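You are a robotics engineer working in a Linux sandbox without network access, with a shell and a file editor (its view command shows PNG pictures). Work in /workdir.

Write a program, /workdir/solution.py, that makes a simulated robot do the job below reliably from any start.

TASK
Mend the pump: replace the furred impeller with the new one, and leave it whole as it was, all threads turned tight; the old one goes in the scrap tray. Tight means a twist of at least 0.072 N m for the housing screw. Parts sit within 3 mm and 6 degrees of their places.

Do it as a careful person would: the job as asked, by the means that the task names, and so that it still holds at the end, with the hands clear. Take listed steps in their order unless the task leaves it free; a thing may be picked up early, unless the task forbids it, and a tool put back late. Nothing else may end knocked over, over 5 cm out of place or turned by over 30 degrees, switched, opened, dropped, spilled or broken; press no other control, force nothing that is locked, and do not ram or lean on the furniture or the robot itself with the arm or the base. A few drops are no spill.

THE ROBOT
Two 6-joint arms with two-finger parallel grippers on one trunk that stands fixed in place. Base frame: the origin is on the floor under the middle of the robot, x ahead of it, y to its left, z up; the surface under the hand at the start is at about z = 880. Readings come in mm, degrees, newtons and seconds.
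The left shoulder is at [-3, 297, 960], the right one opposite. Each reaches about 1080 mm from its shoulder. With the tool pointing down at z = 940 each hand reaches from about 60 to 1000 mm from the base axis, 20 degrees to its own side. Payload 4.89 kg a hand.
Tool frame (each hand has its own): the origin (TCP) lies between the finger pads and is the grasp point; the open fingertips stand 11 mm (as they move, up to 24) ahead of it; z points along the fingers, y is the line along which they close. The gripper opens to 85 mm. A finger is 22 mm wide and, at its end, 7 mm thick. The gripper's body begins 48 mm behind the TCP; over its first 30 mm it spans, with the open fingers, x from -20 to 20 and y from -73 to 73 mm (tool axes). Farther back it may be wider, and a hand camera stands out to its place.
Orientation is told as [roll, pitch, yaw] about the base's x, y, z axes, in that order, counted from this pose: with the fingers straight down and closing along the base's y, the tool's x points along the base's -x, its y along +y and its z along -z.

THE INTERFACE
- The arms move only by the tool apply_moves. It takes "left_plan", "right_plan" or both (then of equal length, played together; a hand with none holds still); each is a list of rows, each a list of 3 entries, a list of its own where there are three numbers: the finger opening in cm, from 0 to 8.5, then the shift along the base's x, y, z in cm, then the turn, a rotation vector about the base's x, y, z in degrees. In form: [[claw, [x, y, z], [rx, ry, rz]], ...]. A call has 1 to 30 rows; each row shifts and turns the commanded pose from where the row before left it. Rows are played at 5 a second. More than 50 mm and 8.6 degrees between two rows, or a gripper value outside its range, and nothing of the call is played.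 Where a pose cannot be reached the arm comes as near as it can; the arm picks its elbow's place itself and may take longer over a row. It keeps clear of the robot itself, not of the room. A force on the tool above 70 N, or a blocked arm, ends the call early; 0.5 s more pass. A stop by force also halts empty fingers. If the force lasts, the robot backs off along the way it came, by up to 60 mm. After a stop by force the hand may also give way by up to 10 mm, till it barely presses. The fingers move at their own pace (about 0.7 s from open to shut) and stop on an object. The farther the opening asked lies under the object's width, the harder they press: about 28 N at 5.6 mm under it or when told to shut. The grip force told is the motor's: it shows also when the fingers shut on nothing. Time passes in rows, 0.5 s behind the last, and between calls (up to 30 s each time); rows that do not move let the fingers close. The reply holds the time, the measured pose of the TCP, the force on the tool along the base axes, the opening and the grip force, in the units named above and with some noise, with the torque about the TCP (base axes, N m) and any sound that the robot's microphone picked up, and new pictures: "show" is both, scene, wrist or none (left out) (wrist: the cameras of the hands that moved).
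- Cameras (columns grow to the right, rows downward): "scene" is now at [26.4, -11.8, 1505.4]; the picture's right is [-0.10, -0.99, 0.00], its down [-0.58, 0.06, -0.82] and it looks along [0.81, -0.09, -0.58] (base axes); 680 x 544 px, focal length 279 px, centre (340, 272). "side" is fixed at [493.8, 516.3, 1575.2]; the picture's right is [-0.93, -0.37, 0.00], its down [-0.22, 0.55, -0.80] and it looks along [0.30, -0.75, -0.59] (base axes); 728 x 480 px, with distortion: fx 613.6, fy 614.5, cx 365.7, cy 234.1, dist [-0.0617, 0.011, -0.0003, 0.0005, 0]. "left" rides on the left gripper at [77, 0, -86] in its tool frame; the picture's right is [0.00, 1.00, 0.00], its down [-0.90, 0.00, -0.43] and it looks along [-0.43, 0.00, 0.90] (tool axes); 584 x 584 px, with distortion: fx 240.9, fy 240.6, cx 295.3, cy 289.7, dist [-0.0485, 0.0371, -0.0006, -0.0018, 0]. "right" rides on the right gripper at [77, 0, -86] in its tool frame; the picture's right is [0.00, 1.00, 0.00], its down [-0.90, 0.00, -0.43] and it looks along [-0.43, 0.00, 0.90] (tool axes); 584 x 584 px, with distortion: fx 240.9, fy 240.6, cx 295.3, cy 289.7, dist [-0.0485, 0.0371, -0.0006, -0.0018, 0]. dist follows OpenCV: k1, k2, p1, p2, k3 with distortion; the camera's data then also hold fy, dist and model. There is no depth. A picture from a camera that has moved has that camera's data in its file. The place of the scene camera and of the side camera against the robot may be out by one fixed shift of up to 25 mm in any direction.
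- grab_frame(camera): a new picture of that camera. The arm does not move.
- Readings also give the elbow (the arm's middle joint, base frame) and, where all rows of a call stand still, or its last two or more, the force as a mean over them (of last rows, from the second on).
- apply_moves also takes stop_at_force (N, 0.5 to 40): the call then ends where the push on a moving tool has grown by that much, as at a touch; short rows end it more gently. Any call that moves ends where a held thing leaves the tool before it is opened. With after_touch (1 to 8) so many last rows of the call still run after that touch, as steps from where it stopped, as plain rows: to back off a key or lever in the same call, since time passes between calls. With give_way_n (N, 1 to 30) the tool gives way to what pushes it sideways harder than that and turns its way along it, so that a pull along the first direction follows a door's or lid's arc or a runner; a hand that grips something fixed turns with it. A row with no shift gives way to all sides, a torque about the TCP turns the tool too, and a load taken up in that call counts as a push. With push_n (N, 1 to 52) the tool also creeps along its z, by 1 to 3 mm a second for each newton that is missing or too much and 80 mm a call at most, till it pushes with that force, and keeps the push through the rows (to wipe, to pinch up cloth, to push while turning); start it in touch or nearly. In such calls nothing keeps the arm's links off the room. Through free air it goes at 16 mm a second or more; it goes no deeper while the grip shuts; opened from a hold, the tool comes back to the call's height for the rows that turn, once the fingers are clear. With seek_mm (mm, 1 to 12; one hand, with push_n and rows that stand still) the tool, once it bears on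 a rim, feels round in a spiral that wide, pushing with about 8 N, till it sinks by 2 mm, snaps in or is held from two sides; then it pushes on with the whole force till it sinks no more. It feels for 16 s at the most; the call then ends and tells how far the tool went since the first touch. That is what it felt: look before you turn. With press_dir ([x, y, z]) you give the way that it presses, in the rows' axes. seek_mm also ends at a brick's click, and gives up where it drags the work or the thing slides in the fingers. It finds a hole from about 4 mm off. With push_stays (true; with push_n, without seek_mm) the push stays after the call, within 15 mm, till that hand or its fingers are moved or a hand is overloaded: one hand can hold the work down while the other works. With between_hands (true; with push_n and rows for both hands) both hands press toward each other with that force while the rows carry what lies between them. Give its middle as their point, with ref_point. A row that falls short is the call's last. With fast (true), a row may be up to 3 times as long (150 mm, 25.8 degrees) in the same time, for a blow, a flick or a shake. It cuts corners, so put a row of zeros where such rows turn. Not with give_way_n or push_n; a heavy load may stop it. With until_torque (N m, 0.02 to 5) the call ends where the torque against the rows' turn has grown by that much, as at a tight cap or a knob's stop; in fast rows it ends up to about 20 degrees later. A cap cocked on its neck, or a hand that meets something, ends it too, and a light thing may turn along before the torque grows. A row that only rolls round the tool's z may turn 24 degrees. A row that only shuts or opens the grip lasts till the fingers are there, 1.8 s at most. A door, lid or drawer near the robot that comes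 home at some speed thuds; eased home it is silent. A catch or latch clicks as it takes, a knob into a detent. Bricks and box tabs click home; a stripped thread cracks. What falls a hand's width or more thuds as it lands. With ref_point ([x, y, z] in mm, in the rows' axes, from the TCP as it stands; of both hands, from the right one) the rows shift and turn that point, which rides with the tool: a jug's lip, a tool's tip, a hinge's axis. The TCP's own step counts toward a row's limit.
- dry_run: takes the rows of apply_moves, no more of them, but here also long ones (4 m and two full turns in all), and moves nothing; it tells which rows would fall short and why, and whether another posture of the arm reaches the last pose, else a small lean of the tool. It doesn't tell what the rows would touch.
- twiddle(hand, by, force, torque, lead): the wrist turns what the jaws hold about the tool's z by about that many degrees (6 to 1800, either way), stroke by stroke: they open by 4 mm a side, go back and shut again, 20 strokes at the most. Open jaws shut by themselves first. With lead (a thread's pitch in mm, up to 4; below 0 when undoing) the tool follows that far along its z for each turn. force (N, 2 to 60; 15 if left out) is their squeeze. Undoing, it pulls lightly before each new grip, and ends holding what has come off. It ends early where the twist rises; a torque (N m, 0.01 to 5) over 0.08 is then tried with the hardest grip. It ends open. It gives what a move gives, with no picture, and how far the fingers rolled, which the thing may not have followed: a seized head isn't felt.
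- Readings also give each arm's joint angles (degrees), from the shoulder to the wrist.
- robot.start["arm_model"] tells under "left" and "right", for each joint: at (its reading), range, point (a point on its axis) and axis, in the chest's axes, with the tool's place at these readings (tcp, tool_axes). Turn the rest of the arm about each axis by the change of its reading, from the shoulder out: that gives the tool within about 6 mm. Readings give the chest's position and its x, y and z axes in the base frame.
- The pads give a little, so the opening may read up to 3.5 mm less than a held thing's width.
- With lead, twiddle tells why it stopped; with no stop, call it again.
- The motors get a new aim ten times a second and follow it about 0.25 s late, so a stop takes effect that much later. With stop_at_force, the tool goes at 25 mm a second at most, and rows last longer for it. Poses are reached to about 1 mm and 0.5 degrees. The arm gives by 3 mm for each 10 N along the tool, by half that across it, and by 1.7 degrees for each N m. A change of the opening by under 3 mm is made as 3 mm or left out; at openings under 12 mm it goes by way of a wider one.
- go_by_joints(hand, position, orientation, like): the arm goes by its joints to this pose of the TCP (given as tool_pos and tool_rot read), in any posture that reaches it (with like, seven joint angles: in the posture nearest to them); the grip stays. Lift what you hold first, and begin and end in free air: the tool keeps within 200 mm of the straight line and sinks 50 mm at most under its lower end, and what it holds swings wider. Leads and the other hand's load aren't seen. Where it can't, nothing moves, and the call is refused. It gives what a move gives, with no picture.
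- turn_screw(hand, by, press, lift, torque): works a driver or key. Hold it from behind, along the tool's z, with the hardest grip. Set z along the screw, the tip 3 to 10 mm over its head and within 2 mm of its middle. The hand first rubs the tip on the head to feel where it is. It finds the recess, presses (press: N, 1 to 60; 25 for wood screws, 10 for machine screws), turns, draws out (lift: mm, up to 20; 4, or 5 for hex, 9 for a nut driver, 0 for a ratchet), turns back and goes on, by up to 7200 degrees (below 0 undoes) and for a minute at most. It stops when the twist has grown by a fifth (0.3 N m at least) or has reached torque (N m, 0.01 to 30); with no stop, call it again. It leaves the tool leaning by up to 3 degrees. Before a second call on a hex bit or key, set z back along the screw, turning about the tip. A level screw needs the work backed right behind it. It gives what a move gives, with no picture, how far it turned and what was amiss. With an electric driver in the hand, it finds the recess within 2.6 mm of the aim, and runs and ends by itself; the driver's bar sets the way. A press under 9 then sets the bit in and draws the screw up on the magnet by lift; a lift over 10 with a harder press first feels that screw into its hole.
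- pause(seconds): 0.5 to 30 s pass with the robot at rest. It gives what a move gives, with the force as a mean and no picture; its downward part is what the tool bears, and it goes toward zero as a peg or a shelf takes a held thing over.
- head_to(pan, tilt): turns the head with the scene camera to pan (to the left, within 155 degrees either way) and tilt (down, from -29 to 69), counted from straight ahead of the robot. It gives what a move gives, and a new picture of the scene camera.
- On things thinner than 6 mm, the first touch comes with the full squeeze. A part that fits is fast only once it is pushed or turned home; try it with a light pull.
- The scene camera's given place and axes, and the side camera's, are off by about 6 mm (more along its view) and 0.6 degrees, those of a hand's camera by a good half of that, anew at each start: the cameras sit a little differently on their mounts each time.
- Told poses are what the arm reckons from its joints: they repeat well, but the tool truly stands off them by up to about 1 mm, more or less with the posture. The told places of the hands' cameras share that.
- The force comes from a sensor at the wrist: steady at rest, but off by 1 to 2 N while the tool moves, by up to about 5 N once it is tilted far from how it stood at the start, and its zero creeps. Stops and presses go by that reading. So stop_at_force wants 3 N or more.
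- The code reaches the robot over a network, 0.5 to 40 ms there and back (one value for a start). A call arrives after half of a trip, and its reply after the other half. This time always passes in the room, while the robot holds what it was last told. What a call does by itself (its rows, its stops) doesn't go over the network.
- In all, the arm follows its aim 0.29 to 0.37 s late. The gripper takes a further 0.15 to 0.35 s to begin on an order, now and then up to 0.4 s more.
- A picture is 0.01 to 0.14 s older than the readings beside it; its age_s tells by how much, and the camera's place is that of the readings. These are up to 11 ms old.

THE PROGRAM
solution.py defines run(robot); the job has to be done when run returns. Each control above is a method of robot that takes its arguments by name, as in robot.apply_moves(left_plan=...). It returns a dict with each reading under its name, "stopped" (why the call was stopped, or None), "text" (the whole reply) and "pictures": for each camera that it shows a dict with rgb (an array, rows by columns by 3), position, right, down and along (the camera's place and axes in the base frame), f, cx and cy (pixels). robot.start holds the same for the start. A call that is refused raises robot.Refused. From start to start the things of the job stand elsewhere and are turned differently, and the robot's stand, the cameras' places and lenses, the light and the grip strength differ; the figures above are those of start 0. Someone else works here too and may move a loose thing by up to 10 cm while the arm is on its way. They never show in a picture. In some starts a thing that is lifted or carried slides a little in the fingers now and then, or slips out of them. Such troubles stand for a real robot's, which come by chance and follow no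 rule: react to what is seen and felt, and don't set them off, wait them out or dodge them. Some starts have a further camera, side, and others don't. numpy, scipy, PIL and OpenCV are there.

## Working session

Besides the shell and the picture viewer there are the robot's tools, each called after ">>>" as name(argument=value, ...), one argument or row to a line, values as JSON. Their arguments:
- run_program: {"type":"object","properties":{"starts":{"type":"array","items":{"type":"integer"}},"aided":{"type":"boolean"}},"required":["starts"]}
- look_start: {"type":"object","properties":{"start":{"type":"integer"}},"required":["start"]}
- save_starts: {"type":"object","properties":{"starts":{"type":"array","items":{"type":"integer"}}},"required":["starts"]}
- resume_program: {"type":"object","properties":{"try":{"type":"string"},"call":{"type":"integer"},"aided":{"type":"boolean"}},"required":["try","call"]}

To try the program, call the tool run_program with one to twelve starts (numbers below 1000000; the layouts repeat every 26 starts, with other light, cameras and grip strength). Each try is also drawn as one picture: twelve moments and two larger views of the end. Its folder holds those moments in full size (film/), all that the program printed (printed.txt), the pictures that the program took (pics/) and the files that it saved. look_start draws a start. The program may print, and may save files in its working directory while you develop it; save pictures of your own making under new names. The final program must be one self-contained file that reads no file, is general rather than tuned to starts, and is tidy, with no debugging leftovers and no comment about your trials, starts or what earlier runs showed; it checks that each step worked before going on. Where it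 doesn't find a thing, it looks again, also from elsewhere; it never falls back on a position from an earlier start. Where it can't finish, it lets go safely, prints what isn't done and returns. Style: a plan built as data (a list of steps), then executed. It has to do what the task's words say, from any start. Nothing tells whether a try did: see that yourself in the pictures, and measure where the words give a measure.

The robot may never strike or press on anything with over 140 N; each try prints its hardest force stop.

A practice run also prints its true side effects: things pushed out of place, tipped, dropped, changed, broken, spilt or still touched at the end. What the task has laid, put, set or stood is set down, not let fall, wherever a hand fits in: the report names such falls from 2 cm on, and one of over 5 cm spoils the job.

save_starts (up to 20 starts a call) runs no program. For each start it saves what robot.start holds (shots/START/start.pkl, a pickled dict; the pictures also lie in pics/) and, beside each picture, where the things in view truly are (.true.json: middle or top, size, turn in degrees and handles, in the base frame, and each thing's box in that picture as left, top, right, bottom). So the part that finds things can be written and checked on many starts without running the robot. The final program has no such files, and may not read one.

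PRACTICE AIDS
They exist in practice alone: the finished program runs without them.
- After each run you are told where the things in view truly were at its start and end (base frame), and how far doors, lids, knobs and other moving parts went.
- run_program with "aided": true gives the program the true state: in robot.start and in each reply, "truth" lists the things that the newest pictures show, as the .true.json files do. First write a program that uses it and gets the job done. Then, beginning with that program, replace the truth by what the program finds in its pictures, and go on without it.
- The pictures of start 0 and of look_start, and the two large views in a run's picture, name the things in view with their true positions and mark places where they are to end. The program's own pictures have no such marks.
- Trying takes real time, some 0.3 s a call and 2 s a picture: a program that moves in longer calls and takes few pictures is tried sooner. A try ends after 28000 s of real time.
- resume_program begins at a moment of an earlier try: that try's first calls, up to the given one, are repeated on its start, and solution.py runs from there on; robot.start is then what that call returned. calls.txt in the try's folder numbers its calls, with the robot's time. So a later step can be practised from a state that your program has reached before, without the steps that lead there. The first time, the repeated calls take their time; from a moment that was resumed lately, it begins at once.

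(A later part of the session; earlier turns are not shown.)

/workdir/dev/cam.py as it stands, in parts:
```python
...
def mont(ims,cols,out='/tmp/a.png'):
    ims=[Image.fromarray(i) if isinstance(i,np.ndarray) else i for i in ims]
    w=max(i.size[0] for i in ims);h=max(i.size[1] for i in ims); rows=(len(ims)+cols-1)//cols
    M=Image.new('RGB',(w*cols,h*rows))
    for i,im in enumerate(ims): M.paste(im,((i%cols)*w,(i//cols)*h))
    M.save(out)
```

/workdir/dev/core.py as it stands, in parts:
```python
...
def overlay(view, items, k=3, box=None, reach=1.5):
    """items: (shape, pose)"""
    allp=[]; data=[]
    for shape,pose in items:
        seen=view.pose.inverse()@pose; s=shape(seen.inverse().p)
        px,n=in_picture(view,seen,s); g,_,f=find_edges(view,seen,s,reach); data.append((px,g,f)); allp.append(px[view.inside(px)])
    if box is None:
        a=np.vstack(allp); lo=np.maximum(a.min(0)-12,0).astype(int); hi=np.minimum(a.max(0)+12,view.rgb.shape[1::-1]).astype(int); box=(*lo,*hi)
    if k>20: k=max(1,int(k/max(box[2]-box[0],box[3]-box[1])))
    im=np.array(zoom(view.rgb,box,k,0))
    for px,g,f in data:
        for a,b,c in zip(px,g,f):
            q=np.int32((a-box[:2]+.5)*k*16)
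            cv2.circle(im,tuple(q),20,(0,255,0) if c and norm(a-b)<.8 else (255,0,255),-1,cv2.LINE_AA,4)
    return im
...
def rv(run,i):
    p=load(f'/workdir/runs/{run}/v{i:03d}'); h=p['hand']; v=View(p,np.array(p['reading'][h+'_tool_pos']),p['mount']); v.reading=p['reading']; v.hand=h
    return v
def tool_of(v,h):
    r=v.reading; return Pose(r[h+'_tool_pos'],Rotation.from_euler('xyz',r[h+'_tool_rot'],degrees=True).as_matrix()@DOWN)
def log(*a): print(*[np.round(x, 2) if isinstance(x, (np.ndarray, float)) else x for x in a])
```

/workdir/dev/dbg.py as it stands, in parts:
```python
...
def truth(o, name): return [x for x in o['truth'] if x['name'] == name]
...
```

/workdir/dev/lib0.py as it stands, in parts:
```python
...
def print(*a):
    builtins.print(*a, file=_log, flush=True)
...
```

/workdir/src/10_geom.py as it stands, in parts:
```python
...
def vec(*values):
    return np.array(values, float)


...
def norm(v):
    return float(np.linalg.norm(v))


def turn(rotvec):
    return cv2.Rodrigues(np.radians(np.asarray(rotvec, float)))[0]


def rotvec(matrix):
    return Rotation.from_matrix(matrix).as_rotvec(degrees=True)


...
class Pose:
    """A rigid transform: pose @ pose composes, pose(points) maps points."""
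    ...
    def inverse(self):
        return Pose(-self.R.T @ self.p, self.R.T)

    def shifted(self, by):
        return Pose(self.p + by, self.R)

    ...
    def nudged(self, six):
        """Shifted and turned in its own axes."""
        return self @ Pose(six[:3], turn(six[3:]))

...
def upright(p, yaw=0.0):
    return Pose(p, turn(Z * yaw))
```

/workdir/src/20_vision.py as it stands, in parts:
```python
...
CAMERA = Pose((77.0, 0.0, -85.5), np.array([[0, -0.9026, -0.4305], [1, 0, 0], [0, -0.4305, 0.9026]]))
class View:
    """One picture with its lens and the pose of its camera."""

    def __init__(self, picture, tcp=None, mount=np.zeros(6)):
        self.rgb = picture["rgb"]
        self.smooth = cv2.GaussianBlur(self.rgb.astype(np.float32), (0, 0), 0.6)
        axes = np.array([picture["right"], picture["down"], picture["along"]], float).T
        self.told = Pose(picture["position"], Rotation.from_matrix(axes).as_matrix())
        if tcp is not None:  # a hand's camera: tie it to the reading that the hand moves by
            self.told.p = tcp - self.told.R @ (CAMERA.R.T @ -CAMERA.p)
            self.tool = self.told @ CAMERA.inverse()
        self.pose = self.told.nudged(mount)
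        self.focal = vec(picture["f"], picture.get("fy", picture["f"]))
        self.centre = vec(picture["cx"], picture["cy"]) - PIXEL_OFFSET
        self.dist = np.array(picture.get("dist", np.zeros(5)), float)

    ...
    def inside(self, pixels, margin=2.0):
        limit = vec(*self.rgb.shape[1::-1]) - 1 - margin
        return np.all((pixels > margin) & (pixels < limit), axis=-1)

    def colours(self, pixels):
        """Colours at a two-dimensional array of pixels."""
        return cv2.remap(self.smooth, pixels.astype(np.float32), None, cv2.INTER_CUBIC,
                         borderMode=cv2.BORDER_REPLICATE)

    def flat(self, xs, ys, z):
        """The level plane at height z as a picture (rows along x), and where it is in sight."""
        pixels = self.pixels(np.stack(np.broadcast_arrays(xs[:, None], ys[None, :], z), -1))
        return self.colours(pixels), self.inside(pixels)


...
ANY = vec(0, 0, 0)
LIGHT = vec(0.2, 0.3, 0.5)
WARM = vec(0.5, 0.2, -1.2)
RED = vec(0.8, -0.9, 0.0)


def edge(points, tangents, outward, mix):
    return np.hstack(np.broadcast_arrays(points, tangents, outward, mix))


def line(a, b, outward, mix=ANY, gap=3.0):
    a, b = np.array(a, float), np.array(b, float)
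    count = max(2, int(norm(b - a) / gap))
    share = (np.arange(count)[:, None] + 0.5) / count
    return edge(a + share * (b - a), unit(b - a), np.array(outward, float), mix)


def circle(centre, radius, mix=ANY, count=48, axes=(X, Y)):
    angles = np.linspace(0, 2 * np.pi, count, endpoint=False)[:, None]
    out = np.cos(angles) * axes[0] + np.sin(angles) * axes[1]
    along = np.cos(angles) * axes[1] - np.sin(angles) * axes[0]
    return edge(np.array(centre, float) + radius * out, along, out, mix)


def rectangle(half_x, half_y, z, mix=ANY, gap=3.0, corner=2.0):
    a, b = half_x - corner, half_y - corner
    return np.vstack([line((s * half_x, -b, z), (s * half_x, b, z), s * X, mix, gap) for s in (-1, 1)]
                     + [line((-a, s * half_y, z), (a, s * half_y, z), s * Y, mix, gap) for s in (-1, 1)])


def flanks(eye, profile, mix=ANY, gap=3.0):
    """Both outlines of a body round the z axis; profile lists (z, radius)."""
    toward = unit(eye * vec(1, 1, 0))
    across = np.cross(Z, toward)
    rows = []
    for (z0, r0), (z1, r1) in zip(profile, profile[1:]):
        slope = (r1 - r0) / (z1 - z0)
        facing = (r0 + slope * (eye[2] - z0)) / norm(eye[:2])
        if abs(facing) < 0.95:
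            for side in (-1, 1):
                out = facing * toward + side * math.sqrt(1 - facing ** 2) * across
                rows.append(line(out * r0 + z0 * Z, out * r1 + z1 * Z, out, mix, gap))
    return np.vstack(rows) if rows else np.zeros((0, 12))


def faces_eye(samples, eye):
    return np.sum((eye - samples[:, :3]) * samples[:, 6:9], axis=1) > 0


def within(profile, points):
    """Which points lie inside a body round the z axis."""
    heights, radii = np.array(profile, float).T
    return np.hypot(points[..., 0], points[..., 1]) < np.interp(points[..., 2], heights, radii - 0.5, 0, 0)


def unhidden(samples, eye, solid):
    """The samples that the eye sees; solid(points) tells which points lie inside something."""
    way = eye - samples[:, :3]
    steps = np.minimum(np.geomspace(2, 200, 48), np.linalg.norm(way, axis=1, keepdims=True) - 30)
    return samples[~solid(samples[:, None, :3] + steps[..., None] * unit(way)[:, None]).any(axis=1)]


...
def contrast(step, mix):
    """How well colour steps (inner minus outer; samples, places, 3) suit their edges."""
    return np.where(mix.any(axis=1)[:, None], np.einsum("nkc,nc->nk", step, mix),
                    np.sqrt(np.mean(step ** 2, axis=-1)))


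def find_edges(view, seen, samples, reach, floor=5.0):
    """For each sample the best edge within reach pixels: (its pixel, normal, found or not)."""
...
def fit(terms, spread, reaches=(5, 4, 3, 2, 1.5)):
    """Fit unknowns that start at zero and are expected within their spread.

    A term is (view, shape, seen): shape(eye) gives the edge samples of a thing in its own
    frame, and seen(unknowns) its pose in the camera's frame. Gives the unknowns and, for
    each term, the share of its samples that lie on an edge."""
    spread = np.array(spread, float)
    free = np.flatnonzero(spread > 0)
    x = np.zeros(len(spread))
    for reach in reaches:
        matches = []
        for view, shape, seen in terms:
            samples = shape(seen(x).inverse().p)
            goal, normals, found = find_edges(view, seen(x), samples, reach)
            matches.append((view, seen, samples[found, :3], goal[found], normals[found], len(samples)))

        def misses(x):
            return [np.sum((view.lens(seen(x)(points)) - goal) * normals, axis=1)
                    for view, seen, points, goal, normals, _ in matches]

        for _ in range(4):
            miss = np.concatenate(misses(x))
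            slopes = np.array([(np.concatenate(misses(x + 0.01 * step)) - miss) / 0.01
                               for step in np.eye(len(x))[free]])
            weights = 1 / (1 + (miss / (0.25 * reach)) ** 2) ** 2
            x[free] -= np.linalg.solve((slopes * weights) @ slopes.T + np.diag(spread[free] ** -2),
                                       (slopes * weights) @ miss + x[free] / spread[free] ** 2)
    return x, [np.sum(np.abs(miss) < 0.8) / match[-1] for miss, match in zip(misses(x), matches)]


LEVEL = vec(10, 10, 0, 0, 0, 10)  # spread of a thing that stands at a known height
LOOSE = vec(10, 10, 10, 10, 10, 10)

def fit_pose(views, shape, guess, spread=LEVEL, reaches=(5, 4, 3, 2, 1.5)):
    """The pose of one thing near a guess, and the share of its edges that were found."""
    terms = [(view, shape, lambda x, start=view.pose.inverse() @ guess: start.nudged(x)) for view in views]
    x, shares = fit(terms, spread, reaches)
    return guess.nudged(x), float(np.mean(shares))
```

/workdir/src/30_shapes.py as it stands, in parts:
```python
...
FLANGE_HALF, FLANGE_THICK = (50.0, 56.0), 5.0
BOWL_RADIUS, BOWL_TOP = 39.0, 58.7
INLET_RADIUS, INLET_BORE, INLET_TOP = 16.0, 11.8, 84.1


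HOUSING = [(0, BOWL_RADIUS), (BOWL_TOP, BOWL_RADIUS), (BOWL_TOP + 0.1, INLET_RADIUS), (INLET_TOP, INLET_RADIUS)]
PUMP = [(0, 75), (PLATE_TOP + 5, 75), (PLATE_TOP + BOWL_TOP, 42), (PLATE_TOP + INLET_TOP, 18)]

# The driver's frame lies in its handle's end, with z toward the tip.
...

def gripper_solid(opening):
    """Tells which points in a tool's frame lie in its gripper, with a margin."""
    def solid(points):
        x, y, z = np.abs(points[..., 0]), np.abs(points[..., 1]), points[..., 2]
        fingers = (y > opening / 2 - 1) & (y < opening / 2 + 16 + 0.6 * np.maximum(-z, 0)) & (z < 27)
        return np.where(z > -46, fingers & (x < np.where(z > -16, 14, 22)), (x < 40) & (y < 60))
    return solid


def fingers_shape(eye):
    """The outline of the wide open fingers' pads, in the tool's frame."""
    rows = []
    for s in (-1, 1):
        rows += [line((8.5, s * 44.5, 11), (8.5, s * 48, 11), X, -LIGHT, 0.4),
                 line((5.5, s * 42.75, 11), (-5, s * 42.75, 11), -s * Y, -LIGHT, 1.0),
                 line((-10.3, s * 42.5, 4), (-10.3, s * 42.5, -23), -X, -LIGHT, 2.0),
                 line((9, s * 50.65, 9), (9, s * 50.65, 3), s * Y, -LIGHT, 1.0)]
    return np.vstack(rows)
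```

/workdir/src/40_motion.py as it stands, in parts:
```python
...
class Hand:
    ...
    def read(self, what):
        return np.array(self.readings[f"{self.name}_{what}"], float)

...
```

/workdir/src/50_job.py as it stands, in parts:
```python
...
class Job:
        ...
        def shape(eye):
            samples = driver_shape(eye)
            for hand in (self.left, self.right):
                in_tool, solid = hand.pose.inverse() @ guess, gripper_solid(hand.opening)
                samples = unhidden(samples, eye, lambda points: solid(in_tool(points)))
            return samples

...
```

```bash
cd /workdir; cp -r src /tmp/src_old; python3 - <<'E'
s=open('src/20_vision.py').read()
s=s.replace('''    def __init__(self, picture, tcp=None, mount=np.zeros(6)):
        self.rgb = picture["rgb"]
''','''    def __init__(self, picture, tcp=None, mount=np.zeros(6), grippers=()):
        self.rgb = picture["rgb"]
        self.grippers = grippers  # the pose and the opening of each
''')
s=s.replace('''            self.tool = self.told @ CAMERA.inverse()
''','')
s=s.replace('''    def flat(self, xs, ys, z):
        """The level plane at height z as a picture (rows along x), and where it is in sight."""
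        pixels = self.pixels(np.stack(np.broadcast_arrays(xs[:, None], ys[None, :], z), -1))
        return self.colours(pixels), self.inside(pixels)
''','''    def flat(self, xs, ys, z):  #D
        pixels = self.pixels(np.stack(np.broadcast_arrays(xs[:, None], ys[None, :], z), -1))  #D
        return self.colours(pixels), self.inside(pixels)  #D

    def past_grippers(self, shape, pose):
        """The shape of a thing at that pose, without the edges that a gripper hides."""
        def visible(eye):
            samples = shape(eye)
            for tool, opening in self.grippers:
                in_tool = tool.inverse() @ pose
                samples = unhidden(samples, eye, lambda points: in_gripper(in_tool(points), opening))
            return samples
        return visible
''')
s=s.replace('''RED = vec(0.8, -0.9, 0.0)
''','''RED = vec(0.8, -0.9, 0.0)
BLUE = vec(-0.8, 0.0, 1.0)
''')
s=s.replace('''def flanks(''','''def spokes(count, inner, outer, half_width, z, mix):
    """Both long edges of spokes round the z axis, of which one lies along y."""
    rows = []
    for angle in np.arange(count) * 360 / count:
        across, along, _ = turn(Z * angle).T
        rows += [line(z * Z + inner * along + s * half_width * across, z * Z + outer * along + s * half_width * across,
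                      s * across, mix) for s in (-1, 1)]
    return np.vstack(rows)


def flanks(''')
s=s.replace('''def unhidden(''','''def in_gripper(points, opening):
    """Which points in a tool's frame lie in its gripper, with a margin."""
    x, y, z = np.abs(points[..., 0]), np.abs(points[..., 1]), points[..., 2]
    fingers = (y > opening / 2 - 1) & (y < opening / 2 + 13 + 0.7 * np.maximum(-z, 0)) & (z < 26)
    return np.where(z > -46, fingers & (x < np.where(z > -16, 14, 22)), (x < 40) & (y < 60) & (z > -250))


def unhidden(''')
s=s.replace('''    steps = np.minimum(np.geomspace(2, 200, 48), np.linalg.norm(way, axis=1, keepdims=True) - 30)
''','''    length = np.linalg.norm(way, axis=1, keepdims=True)
    steps = np.hstack([np.minimum(np.geomspace(2, 60, 24), length - 30), np.maximum(length - np.arange(30, 160, 4), 2)])
''')
s=s.replace('''    return x, [np.sum(np.abs(miss) < 0.8) / match[-1] for miss, match in zip(misses(x), matches)]''','''    return x, [np.sum(np.abs(miss) < 0.8) / max(match[-1], 20) for miss, match in zip(misses(x), matches)]''')
s=s[:s.index('def fit_pose')]+'''def fit_pose(views, shape, guess, spread=LEVEL, reaches=(5, 4, 3, 2, 1.5)):
    """The pose of one thing near a guess, and the share of its edges found in the worst view."""
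    terms = [(view, view.past_grippers(shape, guess),
              lambda x, start=view.pose.inverse() @ guess: start.nudged(x)) for view in views]
    x, shares = fit(terms, spread, reaches)
    return guess.nudged(x), float(min(shares))


def scan(view, shape, guess, turns, span, gap):
    """The poses that suit the picture best: the guess, turned in each way and shifted on a level grid."""
    line_up = np.arange(-(span // gap), span // gap + 1) * gap
    shifts = np.stack(np.broadcast_arrays(line_up[:, None], line_up[None, :], 0.0), -1).reshape(-1, 1, 3)
    poses = [Pose(guess.p, matrix @ guess.R) for matrix in turns]
    scores = []
    for pose in poses:
        samples = shape(pose.inverse()(view.pose.p))
        samples = samples[np.linspace(0, len(samples) - 1, min(len(samples), 90)).astype(int)]
        inner, outer = (view.pixels(pose(samples[:, :3] + s * 0.7 * gap * samples[:, 6:9]) + shifts) for s in (-1, 1))
        step = (view.colours(inner) - view.colours(outer)) * view.inside(inner)[..., None]
        scores.append(np.tanh(contrast(step.swapaxes(0, 1), samples[:, 9:]) / 15).mean(axis=0))
    best, which = np.max(scores, axis=0), np.argmax(scores, axis=0)
    square = best.reshape(len(line_up), -1)
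    peaks = np.flatnonzero(square == cv2.dilate(square, np.ones((5, 5))))
    return [poses[which[i]].shifted(shifts[i, 0]) for i in peaks[np.argsort(-best[peaks])]]


def yaws(step, limit):
    return [turn(Z * angle) for angle in np.arange(-limit, limit, step)]


'''
open('src/20_vision.py','w').write(s)
s=open('src/30_shapes.py').read()
i=s.index('def gripper_solid'); j=s.index('def fingers_shape')
s=s[:i]+'''def plate_shape(eye):
    outline = rectangle(*FLANGE_HALF, 0.0, -LIGHT)
    return np.vstack([outline[~faces_eye(outline, eye)]]
                     + [circle(screw, 2.2, -LIGHT, 12) for screw in SCREWS]
                     + [circle(pin, 2.0, LIGHT, 12) for pin in PINS])


def bare_plate_shape(eye):
    return np.vstack([plate_shape(eye), circle(SHAFT_TOP * Z, 2.8, LIGHT, 48)])


def strainer_shape(eye):
    rim = circle(33 * Z, 30, BLUE)
    samples = np.vstack([rim[~faces_eye(rim, eye)], circle(33 * Z, 26.8, -BLUE), spokes(8, 12, 25, 2.2, 33, BLUE),
                         flanks(eye, [(6, 30), (31, 30)], BLUE), flanks(eye, [(35, 8), (49, 8)], BLUE)])
    return unhidden(samples, eye, lambda points: within([(33, 8), (50, 8)], points))


def impeller_shape(eye, mix=LIGHT):
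    rim = circle(2.5 * Z, 25, mix, 60)
    rim[faces_eye(rim, eye), 2] = 0.5
    samples = np.vstack([rim, spokes(6, 11, 23, 1.1, 12.5, LIGHT)])
    return np.vstack([unhidden(samples, eye, lambda points: within([(0, 8.5), (27, 8.5)], points)),
                      circle(27 * Z, 8, LIGHT, 20), circle(27 * Z, 3.1, -LIGHT, 16)])


def old_impeller_shape(eye):
    return impeller_shape(eye, ANY)


def tray_shape(eye):
    rim = rectangle(*TRAY_HALF, TRAY_TOP, RED, gap=4.0, corner=10.0)
    rim[faces_eye(rim, eye), 2] = 1.0
    return rim


'''+s[j:]
s=s.replace('''INLET_RADIUS, INLET_BORE, INLET_TOP = 16.0, 11.8, 84.1

''','''INLET_RADIUS, INLET_BORE, INLET_TOP = 16.0, 11.8, 84.1
SCREWS = (vec(0, 48, 0), vec(0, -48, 0))
PINS = (vec(36, 44, 11.3), vec(36, -44, 11.3))
SHAFT_TOP = 21.0
TRAY_HALF, TRAY_FLOOR, TRAY_TOP = (59.0, 46.5), 4.0, 28.0
''')
open('src/30_shapes.py','w').write(s)
s=open('dev/core.py').read()
s=s.replace("v=View(p,np.array(p['reading'][h+'_tool_pos']),p['mount']); v.reading=p['reading']; v.hand=h","v=View(p,np.array(p['reading'][h+'_tool_pos']),p['mount']); v.reading=p['reading']; v.hand=h; v.grippers=[(tool_of(v,n),v.reading[n+'_opening']) for n in ('left','right')]")
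s=s.replace("seen=view.pose.inverse()@pose; s=shape(seen.inverse().p)","seen=view.pose.inverse()@pose; s=view.past_grippers(shape,pose)(seen.inverse().p)")
open('dev/core.py','w').write(s)
E
cat > /tmp/t.py <<'E'
import sys,time; sys.path.insert(0,'dev')
from core import *
ims=[]
def go(name,shape,truth,views,joint=True):
    print(name)
    vs=[rv(r,i) for r,i in views]
    for v in vs:
        p,s=fit_pose([v],shape,truth); e=truth.inverse()@p
        p2,s2=fit_pose([v],shape,truth,LOOSE); e2=truth.inverse()@p2
        log('  ',e.p,round(e.yaw,1),s,' loose',e2.p,rotvec(e2.R),s2)
    p,s=fit_pose(vs,shape,truth,LOOSE); e=truth.inverse()@p; log('   joint',e.p,rotvec(e.R),s)
    for v in vs[:3]: ims.append(overlay(v,[(shape,p)],480))
go('plate',bare_plate_shape,Pose((795,-20,956)),[('017_start9',i) for i in (7,8,11,9,12)])
go('strainer',strainer_shape,Pose((795,-20,956)),[('015_start9',i) for i in (26,27,28,29)])
go('strainer table',strainer_shape,Pose((630,-130,880)),[('017_start9',i) for i in (13,14,1)])
go('new',impeller_shape,Pose((775,-150,890)),[('017_start9',i) for i in (17,18,19,21)])
mont(ims,3)
go('old',old_impeller_shape,Pose((795,-20,956)),[('016_start9',i) for i in (5,6,7,8)])
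go('tray',tray_shape,Pose((841,103,890)),[('016_start9',i) for i in (1,5)]+[('017_start9',i) for i in (4,6,21)])
go('housing',housing_shape,Pose((625,9,880)),[('017_start9',i) for i in (15,16,21)])
E
python3 /tmp/t.py
```

```text
plate
   [-0.43 -0.19  0.  ] -0.5 0.58  loose [-0.36 -0.05  0.12] [-0.93  0.18 -0.81] 0.58
   [-0.58  0.17  0.  ] -0.1 0.59  loose [ 0.36 -0.27 -1.01] [-0.34  0.25 -0.19] 0.68
   [-0.55  0.15  0.  ] -0.1 0.63  loose [ 0.02 -0.12 -0.93] [-0.04  0.27 -0.14] 0.64
   [ 0.47 -0.74  0.  ] 0.1 0.6  loose [-0.01  0.78 -1.43] [-0.09 -0.37 -0.13] 0.68
   [-0.08  0.1   0.  ] -0.2 0.7  loose [ 0.74 -0.21 -1.06] [ 0.    0.28 -0.15] 0.77
   joint [ 0.3  -0.15 -0.92] [-0.04  0.23 -0.13] 0.55
strainer
   [-0.38 -0.5   0.  ] 0.2 0.49  loose [ 1.46 -0.24 -3.13] [-0.74  0.1   1.14] 0.62
   [-0.1  -0.35  0.  ] 0.1 0.55  loose [ 0.09  0.1  -2.63] [-0.41  1.91  0.34] 0.69
   [0.38 0.08 0.  ] -0.7 0.53  loose [-0.31  0.26 -2.38] [1.18 1.99 0.53] 0.71
   [ 0.31 -0.43  0.  ] -0.3 0.6  loose [ 0.44 -0.9  -1.74] [-1.81 -0.24 -0.21] 0.69
   joint [ 0.13 -0.44 -1.87] [-0.84  0.87 -0.23] 0.62
strainer table
   [-0.17 -0.18  0.  ] -0.1 0.61  loose [ 0.2   0.08 -4.74] [-0.49  0.64 -0.02] 0.89
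   [-0.2   0.22  0.  ] -0.0 0.5  loose [ 0.73 -0.68 -4.79] [ 0.44  1.32 -0.12] 0.75
   [-0.1  -0.31  0.  ] -0.0 0.66  loose [-0.34 -0.84 -3.81] [-1.34  1.95  0.38] 0.77
   joint [-1.03 -0.46 -2.96] [-0.7   2.54 -0.14] 0.66
new
   [-0.17 -0.36  0.  ] 0.4 0.84  loose [-0.4  -0.36  1.19] [ 0.42 -0.74  0.34] 0.86
   [-0.03 -0.45  0.  ] -0.3 0.63  loose [ 1.   -1.37 -2.25] [-0.79 -0.61 -0.3 ] 0.69
   [-0.11  0.11  0.  ] -0.1 0.73  loose [ 0.16  0.79 -1.22] [ 0.96 -0.68  0.32] 0.81
   [-0.27 -0.55  0.  ] -3.1 0.71  loose [-0.51 -0.44  0.2 ] [ 0.42 -1.42 -1.74] 0.78
   joint [-0.24 -0.29  0.51] [ 0.26 -0.53  0.19] 0.59
old
   [ 0.22 -0.2   0.  ] -0.8 0.79  loose [ 0.27 -0.15  0.32] [ 0.27 -0.67 -0.73] 0.79
   [ 0.23 -0.18  0.  ] -0.0 0.7  loose [ 0.05 -0.09  0.88] [-0.41 -0.89 -0.  ] 0.73
   [ 0.21 -0.32  0.  ] -0.9 0.55  loose [ 0.26 -0.52  0.96] [ 0.65 -0.    0.42] 0.58
   [ 0.53 -0.31  0.  ] -0.5 0.61  loose [ 0.42 -0.2   0.57] [ 0.28 -0.85 -0.32] 0.59
   joint [ 0.26 -0.11  0.46] [ 0.4  -0.66 -0.09] 0.54
tray
   [ 1.02 -0.55  0.  ] -0.2 0.86  loose [ 0.57 -0.22 -0.37] [0.96 1.38 0.56] 1.0
   [ 1.13 -0.53  0.  ] 0.1 0.42  loose [ 1.52  2.03 -2.58] [-0.06 -0.04  0.02] 0.58
   [0.48 0.3  0.  ] -0.4 0.7  loose [ 0.59  0.63 -1.09] [-0.02  0.19 -0.56] 0.78
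   [0.23 1.2  0.  ] -0.1 0.73  loose [ 0.55  1.19 -1.28] [-0.75 -0.16 -0.35] 0.97
   [-1.84 -0.93  0.  ] -0.4 0.33  loose [  7.36   7.19 -11.02] [-4.07  0.76 -2.22] 0.93
   joint [ 0.79  0.94 -1.52] [-0.06 -0.45 -0.57] 0.21
housing
   [-0.49  0.37  0.  ] 0.0 0.78  loose [-0.42  0.44 -0.98] [0.05 0.08 0.03] 0.78
   [-0.64  0.01  0.  ] -0.4 0.65  loose [ 0.04  0.04 -1.37] [ 0.11  0.01 -0.5 ] 0.74
   [-0.9   0.02  0.  ] -0.1 0.85  loose [-0.82  1.05 -1.33] [0.86 0.29 0.08] 0.79
   joint [-0.67  0.37 -0.65] [0.2  0.24 0.02] 0.67
```

View /tmp/a.png

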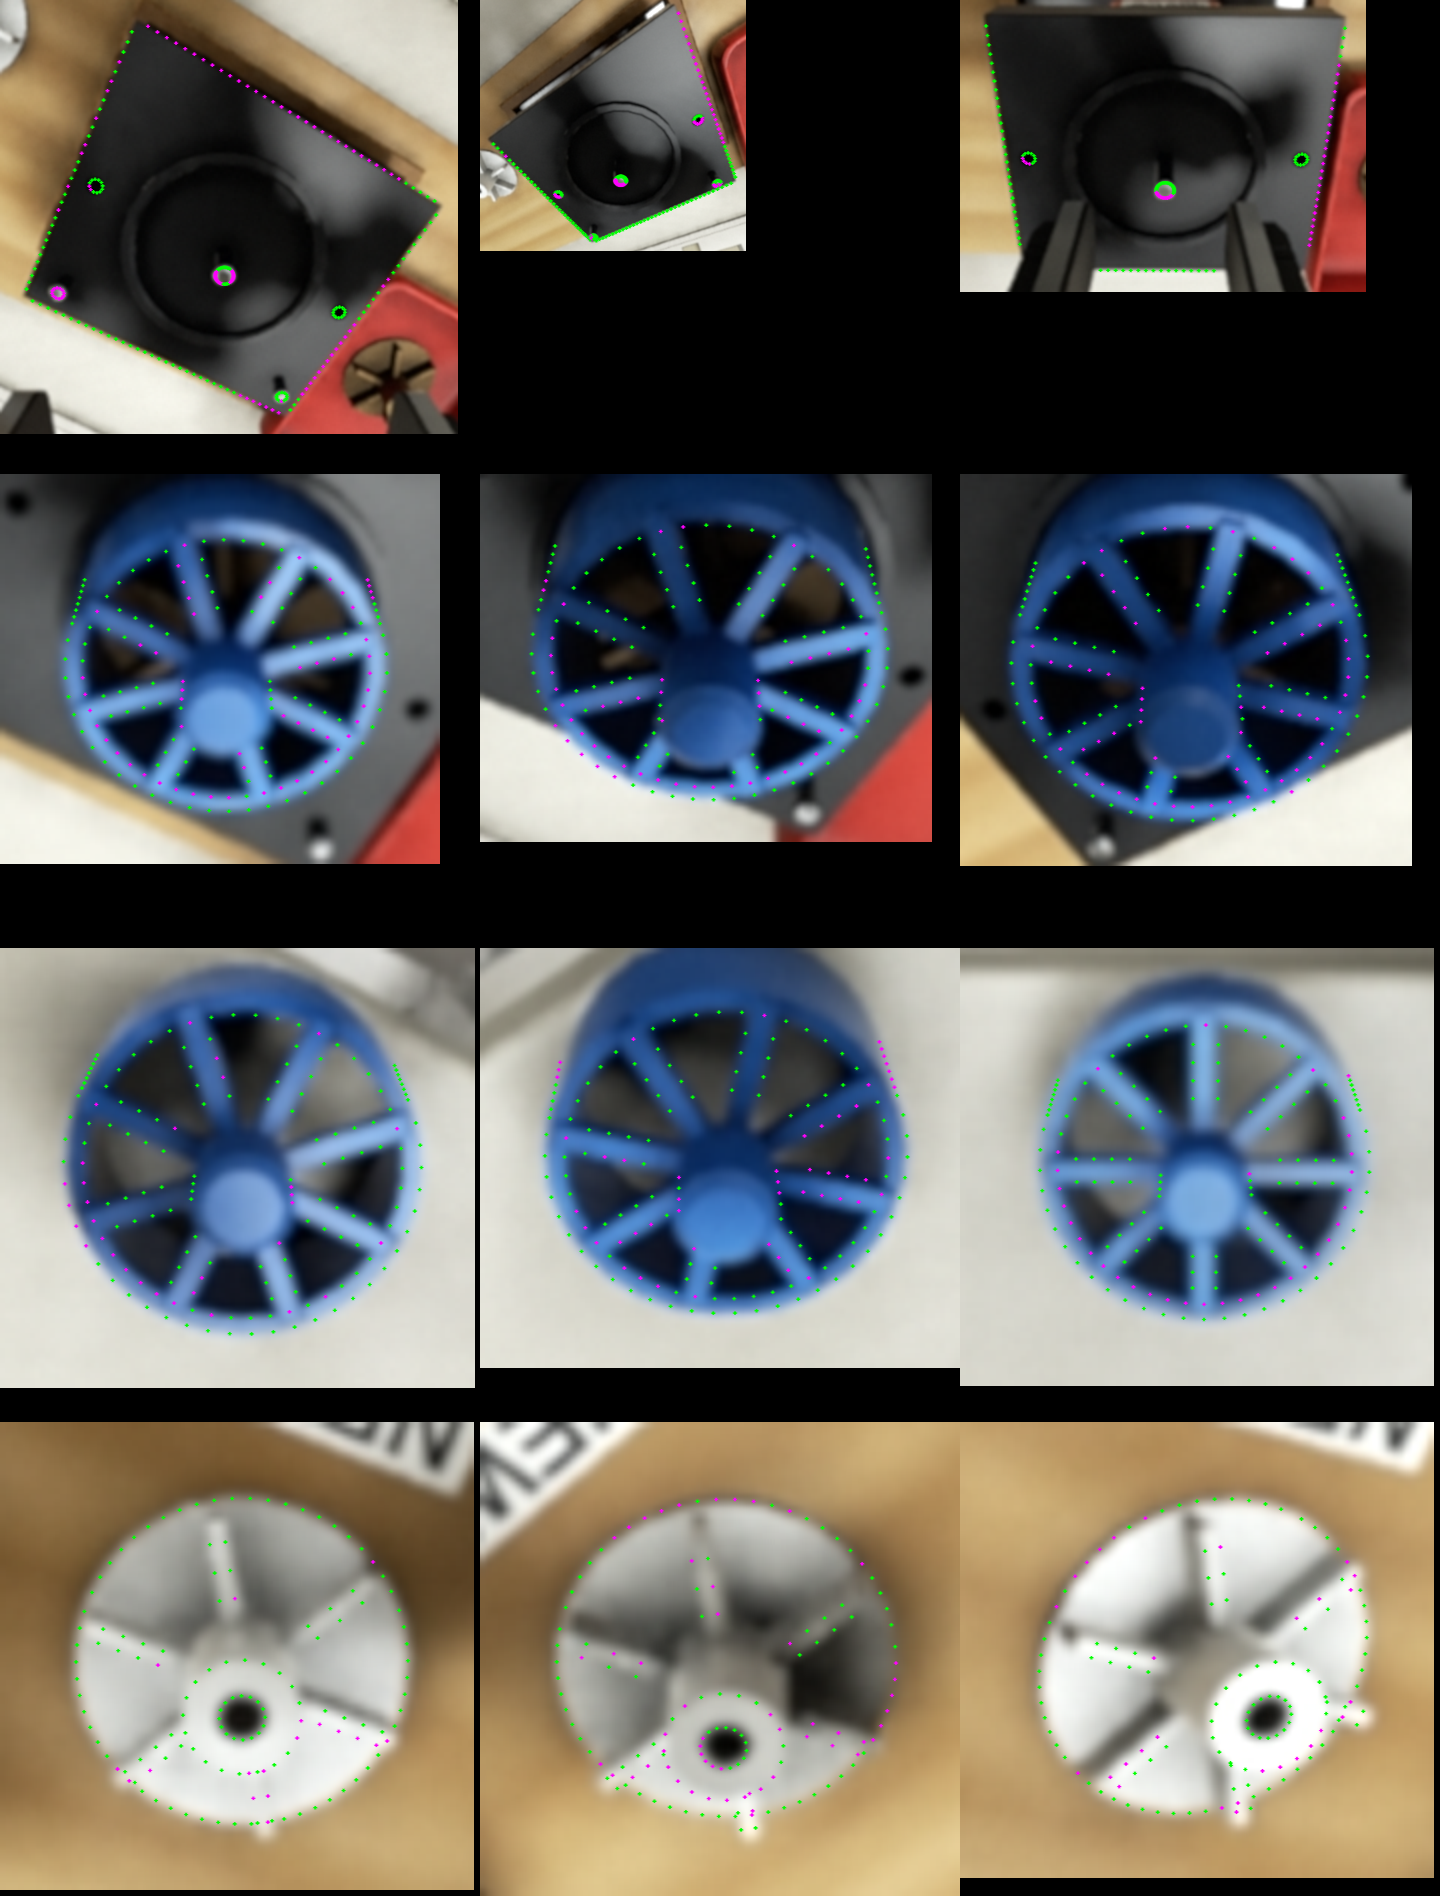

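```bash
cd /workdir; cat > dev/tune.py <<'E'
from core import *
from scipy.optimize import least_squares
def tune(factory,p0,sets,rounds=4):
    """factory(params)->(eye->samples), all samples; sets: [(views,pose)]"""
    names=list(p0); p=np.array([p0[n] for n in names],float); poses=[s[1] for s in sets]
    for r in range(rounds):
        data=[]
        for k,(views,_) in enumerate(sets):
            for v in views:
                seen=v.pose.inverse()@poses[k]; eye=seen.inverse().p
                s,solid=factory(dict(zip(names,p)),eye)
                idx=np.c_[s,np.arange(len(s))]
                idx=v.past_grippers(lambda e: unhidden(idx,e,solid),poses[k])(eye); keep=idx[:,12].astype(int)
                g,n,f=find_edges(v,seen,s[keep],2.5 if r<2 else 1.5); data.append((k,v,eye,keep[f],g[f],n[f]))
        def res(x):
            out=[]
            for k,v,eye,keep,g,n in data:
                q=x[len(p)+3*k:][:3]; pose=poses[k].nudged(vec(q[0],q[1],0,0,0,q[2]))
                s,_=factory(dict(zip(names,x[:len(p)])),eye)
                out.append(np.sum((v.pixels(pose(s[keep,:3]))-g)*n,1))
            return np.concatenate(out+[0.3*(x[:len(p)]-[p0[n] for n in names])])
        x=least_squares(res,np.r_[p,np.zeros(3*len(sets))],loss='cauchy',f_scale=.4).x
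        p=x[:len(p)]; poses=[P.nudged(vec(*x[len(p)+3*k:][:2],0,0,0,x[len(p)+3*k+2])) for k,P in enumerate(poses)]
    print({n:round(float(v),2) for n,v in zip(names,p)},'med',np.round(np.median(np.abs(res(np.r_[p,np.zeros(3*len(sets))]))),2))
    for P,(_,T) in zip(poses,sets): log('   ',P.p-T.p,P.yaw)
def setz(s,mask,z): s=s.copy(); s[mask,2]=z; return s
def rect(hx,hy,z,mix,n=24,c=3):
    t=np.linspace(-1,1,n)[:,None]
    return np.vstack([edge(vec(s*hx,0,z)+t*(hy-c)*Y,Y,s*X,mix) for s in(-1,1)]+[edge(vec(0,s*hy,z)+t*(hx-c)*X,X,s*Y,mix) for s in(-1,1)])
none=lambda pts: np.zeros(pts.shape[:-1],bool)
E
cat > /tmp/t.py <<'E'
import sys,time; sys.path.insert(0,'dev')
from tune import *
def V(r,*i): return [rv(r,k) for k in i]
def plate(p,eye):
    o=rect(p['hx'],p['hy'],0,-LIGHT); near=faces_eye(rect(50,56,0,-LIGHT),eye)
    return np.vstack([o[~near]]+[circle(s,p['rh'],-LIGHT,12) for s in SCREWS]+[circle(vec(p['px'],s*p['py'],p['pz']),p['pr'],LIGHT,12) for s in(-1,1)]+[circle(p['sz']*Z,p['sr'],LIGHT,24)]),none
tune(plate,dict(hx=50,hy=56,rh=2.2,px=36,py=44,pz=11.3,pr=2,sz=21,sr=2.8),[(V('017_start9',7,8,9,11,12),Pose((795,-20,956)))])
def strainer(p,eye):
    rim=circle(p['z']*Z,p['R'],BLUE); near=faces_eye(circle(33*Z,30),eye)
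    inner=setz(circle(p['zi']*Z,p['r'],-BLUE),~near,p['zf'])
    sp=spokes(8,12,25,p['w'],p['zs'],BLUE)
    foot=circle(p['zb']*Z,p['R'],BLUE)
    return np.vstack([rim[~near],inner,sp,foot[near],circle(p['zk']*Z,p['rk'],LIGHT,24)]),lambda q: within([(33,8),(49,8)],q)
sets=[(V('015_start9',26,27,28,29),Pose((795,-20,956)))]
n22=max(int(f[-7:-4]) for f in glob.glob('runs/015_start22/v*.pkl')); n1=max(int(f[-7:-4]) for f in glob.glob('runs/015_start1/v*.pkl'))
sets+=[(V('015_start22',*range(n22-3,n22+1)),Pose((745,80,956))),(V('015_start1',*range(n1-3,n1+1)),Pose((795,30,956)))]
p0=dict(z=33,R=30,zi=33,r=26.8,zf=31,w=2.2,zs=32,zb=2,zk=50,rk=8)
tune(strainer,p0,sets); tune(strainer,p0,[(V('017_start9',13,14,1),Pose((630,-130,880)))])
def imp(mix):
  def f(p,eye):
    near=faces_eye(circle(0*Z,25,count=60),eye)
    return np.vstack([setz(circle(p['z']*Z,p['R'],mix,60),near,p['zb']),spokes(6,11,23,p['w'],p['zs'],LIGHT),circle(p['zh']*Z,p['rh'],LIGHT,20),circle(p['zo']*Z,p['ro'],-LIGHT,16)]),lambda q: within([(0,8.5),(25,8.5)],q)
  return f
p0=dict(z=2.5,R=25,zb=.5,w=1.1,zs=12.5,zh=27,rh=8,zo=27,ro=3.1)
tune(imp(LIGHT),p0,[(V('017_start9',17,18,19)+V('016_start9',1,5,6),Pose((775,-150,890)))])
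tune(imp(ANY),p0,[(V('016_start9',5,6,7,8),Pose((795,-20,956)))])
def tray(p,eye):
    near=faces_eye(rect(59,46.5,28,RED),eye); s=rect(p['hx'],p['hy'],p['z'],RED,c=10); s[near]=rect(p['bx'],p['by'],p['zb'],RED,c=10)[near]
    return s,none
tune(tray,dict(hx=59,hy=46.5,z=28,bx=59,by=46.5,zb=1),[(V('016_start9',1,5)+V('017_start9',4,5,6,21),Pose((841,103,890))),(V('015_start22',1,2,3,4,5,6),Pose((755,270,890),turn(Z*90)))])
E
python3 /tmp/t.py
```

```text
{'hx': 49.41, 'hy': 55.6, 'rh': 2.48, 'px': 35.88, 'py': 43.94, 'pz': 10.7, 'pr': 2.54, 'sz': 20.86, 'sr': 3.17} med 0.18
    [ 0.12 -0.23  0.  ] -0.09
{'z': 31.13, 'R': 29.87, 'zi': 31.25, 'r': 26.48, 'zf': 30.57, 'w': 2.29, 'zs': 32.74, 'zb': 4.02, 'zk': 48.3, 'rk': 8.14} med 0.21
    [ 0.25 -0.22  0.  ] -0.19
    [ 0.17 -0.02  0.  ] -0.05
    [-0.18 -0.35  0.  ] 0.01
{'z': 31.01, 'R': 29.53, 'zi': 30.61, 'r': 26.2, 'zf': 29.6, 'w': 2.42, 'zs': 32.35, 'zb': 1.29, 'zk': 51.21, 'rk': 6.53} med 0.18
    [-0.15 -0.08  0.  ] -0.17Traceback (most recent call last):
  File "/tmp/t.py", line 25, in <module>
    tune(imp(LIGHT),p0,[(V('017_start9',17,18,19)+V('016_start9',1,5,6),Pose((775,-150,890)))])
    ~~~~^^^^^^^^^^^^^^^^^^^^^^^^^^^^^^^^^^^^^^^^^^^^^^^^^^^^^^^^^^^^^^^^^^^^^^^^^^^^^^^^^^^^^^^
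  File "/workdir/dev/tune.py", line 22, in tune
    x=least_squares(res,np.r_[p,np.zeros(3*len(sets))],loss='cauchy',f_scale=.4).x
      ~~~~~~~~~~~~~^^^^^^^^^^^^^^^^^^^^^^^^^^^^^^^^^^^^^^^^^^^^^^^^^^^^^^^^^^^^^
    return func(*args, **kwargs)
    result = trf(vector_fun.fun, vector_fun.jac, x0, f0, J0, lb, ub, ftol, xtol,
                 gtol, max_nfev, x_scale, loss_function, tr_solver,
                 tr_options.copy(), verbose, callback=callback_wrapped)
    return trf_no_bounds(
        fun, jac, x0, f0, J0, ftol, xtol, gtol, max_nfev, x_scale,
        loss_function, tr_solver, tr_options, verbose, callback=callback)
    f_new = fun(x_new)
    self._update_fun()
    ~~~~~~~~~~~~~~~~^^
    self.f = self.fun_wrapped(xp_copy(self.x))
             ~~~~~~~~~~~~~~~~^^^^^^^^^^^^^^^^^
    return np.atleast_1d(self.fun(x))
                         ~~~~~~~~^^^
    return self.f(x, *self.args, **self.kwargs)
           ~~~~~~^^^^^^^^^^^^^^^^^^^^^^^^^^^^^^
  File "/workdir/dev/tune.py", line 20, in res
    out.append(np.sum((v.pixels(pose(s[keep,:3]))-g)*n,1))
                                     ~^^^^^^^^^
IndexError: index 137 is out of bounds for axis 0 with size 137
```

```bash
cd /workdir; sed -i 's/spokes(6,11,23,/spokes(6,11,23.3,/; /^tune(plate/d; /^tune(strainer/d' /tmp/t.py; python3 /tmp/t.py
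```

```text
{'z': 2.76, 'R': 25.18, 'zb': 3.08, 'w': 1.39, 'zs': 11.73, 'zh': 26.96, 'rh': 8.13, 'zo': 26.81, 'ro': 2.85} med 0.15
    [-0.2 -0.2  0. ] -0.07
{'z': 3.18, 'R': 25.11, 'zb': 3.26, 'w': 1.33, 'zs': 12.01, 'zh': 27.24, 'rh': 8.14, 'zo': 27.05, 'ro': 3.23} med 0.15
    [ 0.22 -0.2   0.  ] -0.2
{'hx': 58.19, 'hy': 49.14, 'z': 28.13, 'bx': 57.9, 'by': 42.8, 'zb': -2.73} med 0.33
    [ 0.09 -2.99  0.  ] -0.24
    [0.57 7.4  0.  ] 89.85
```

```bash
cd /workdir; python3 - <<'E'
s=open('src/30_shapes.py').read()
i=s.index('def plate_shape'); j=s.index('def old_impeller_shape')
s=s[:i]+'''def plate_shape(eye):
    outline = rectangle(49.5, 55.6, 0.0, -LIGHT)
    return np.vstack([outline[~faces_eye(outline, eye)]]
                     + [circle(screw, 2.4, -LIGHT, 12) for screw in SCREWS]
                     + [circle(pin, 2.5, LIGHT, 12) for pin in PINS])


def bare_plate_shape(eye):
    return np.vstack([plate_shape(eye), circle(SHAFT_TOP * Z, 3.15, LIGHT, 36)])


def strainer_shape(eye):
    rim = circle(31 * Z, 29.7, BLUE)
    rim[faces_eye(rim, eye), 2] = 3.0
    samples = np.vstack([rim, circle(30.5 * Z, 26.4, -BLUE), spokes(8, 12, 25, 2.35, 32.6, BLUE),
                         flanks(eye, [(6, 29.7), (30, 29.7)], BLUE), flanks(eye, [(35, 8), (49, 8)], BLUE)])
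    return unhidden(samples, eye, lambda points: within([(33, 8.5), (50, 8.5)], points))


def impeller_shape(eye, mix=LIGHT):
    samples = np.vstack([circle(3 * Z, 25.1, mix, 60), spokes(6, 11, 23.5, 1.3, 12, LIGHT)])
    return np.vstack([unhidden(samples, eye, lambda points: within([(0, 8.5), (27, 8.5)], points)),
                      circle(27 * Z, 8.1, LIGHT, 20), circle(27 * Z, 3.0, -LIGHT, 16)])


'''+s[j:]
s=s.replace("vec(36, 44, 11.3), vec(36, -44, 11.3)","vec(36, 44, 10.8), vec(36, -44, 10.8)")
open('src/30_shapes.py','w').write(s)
E
cat > /tmp/t.py <<'E'
import sys,time; sys.path.insert(0,'dev')
from tune import *
ims=[]
for r,i,T in [('017_start9',21,Pose((841,103,890))),('017_start9',6,Pose((841,103,890))),('016_start9',1,Pose((841,103,890)))]+[('015_start22',k,upright((755,270,890),90)) for k in (1,2,3,4,5,6)]:
    v=rv(r,i); p,s=fit_pose([v],tray_shape,T); log(p.p-T.p,p.yaw,s); ims.append(overlay(v,[(tray_shape,T)],480))
mont(ims,3)
E
python3 /tmp/t.py
```

```text
[-1.84 -0.93  0.  ] -0.36 0.33
[0.23 1.2  0.  ] -0.14 0.73
[ 1.02 -0.55  0.  ] -0.2 0.86
[3.91 7.88 0.  ] 89.51 0.98
[2.11 2.55 0.  ] 90.04 0.42
[3.74 5.02 0.  ] 89.89 0.73
[2.76 6.45 0.  ] 90.05 0.94
[2.49 2.8  0.  ] 90.29 0.35
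[-3.12  6.24  0.  ] 90.2 0.84
```

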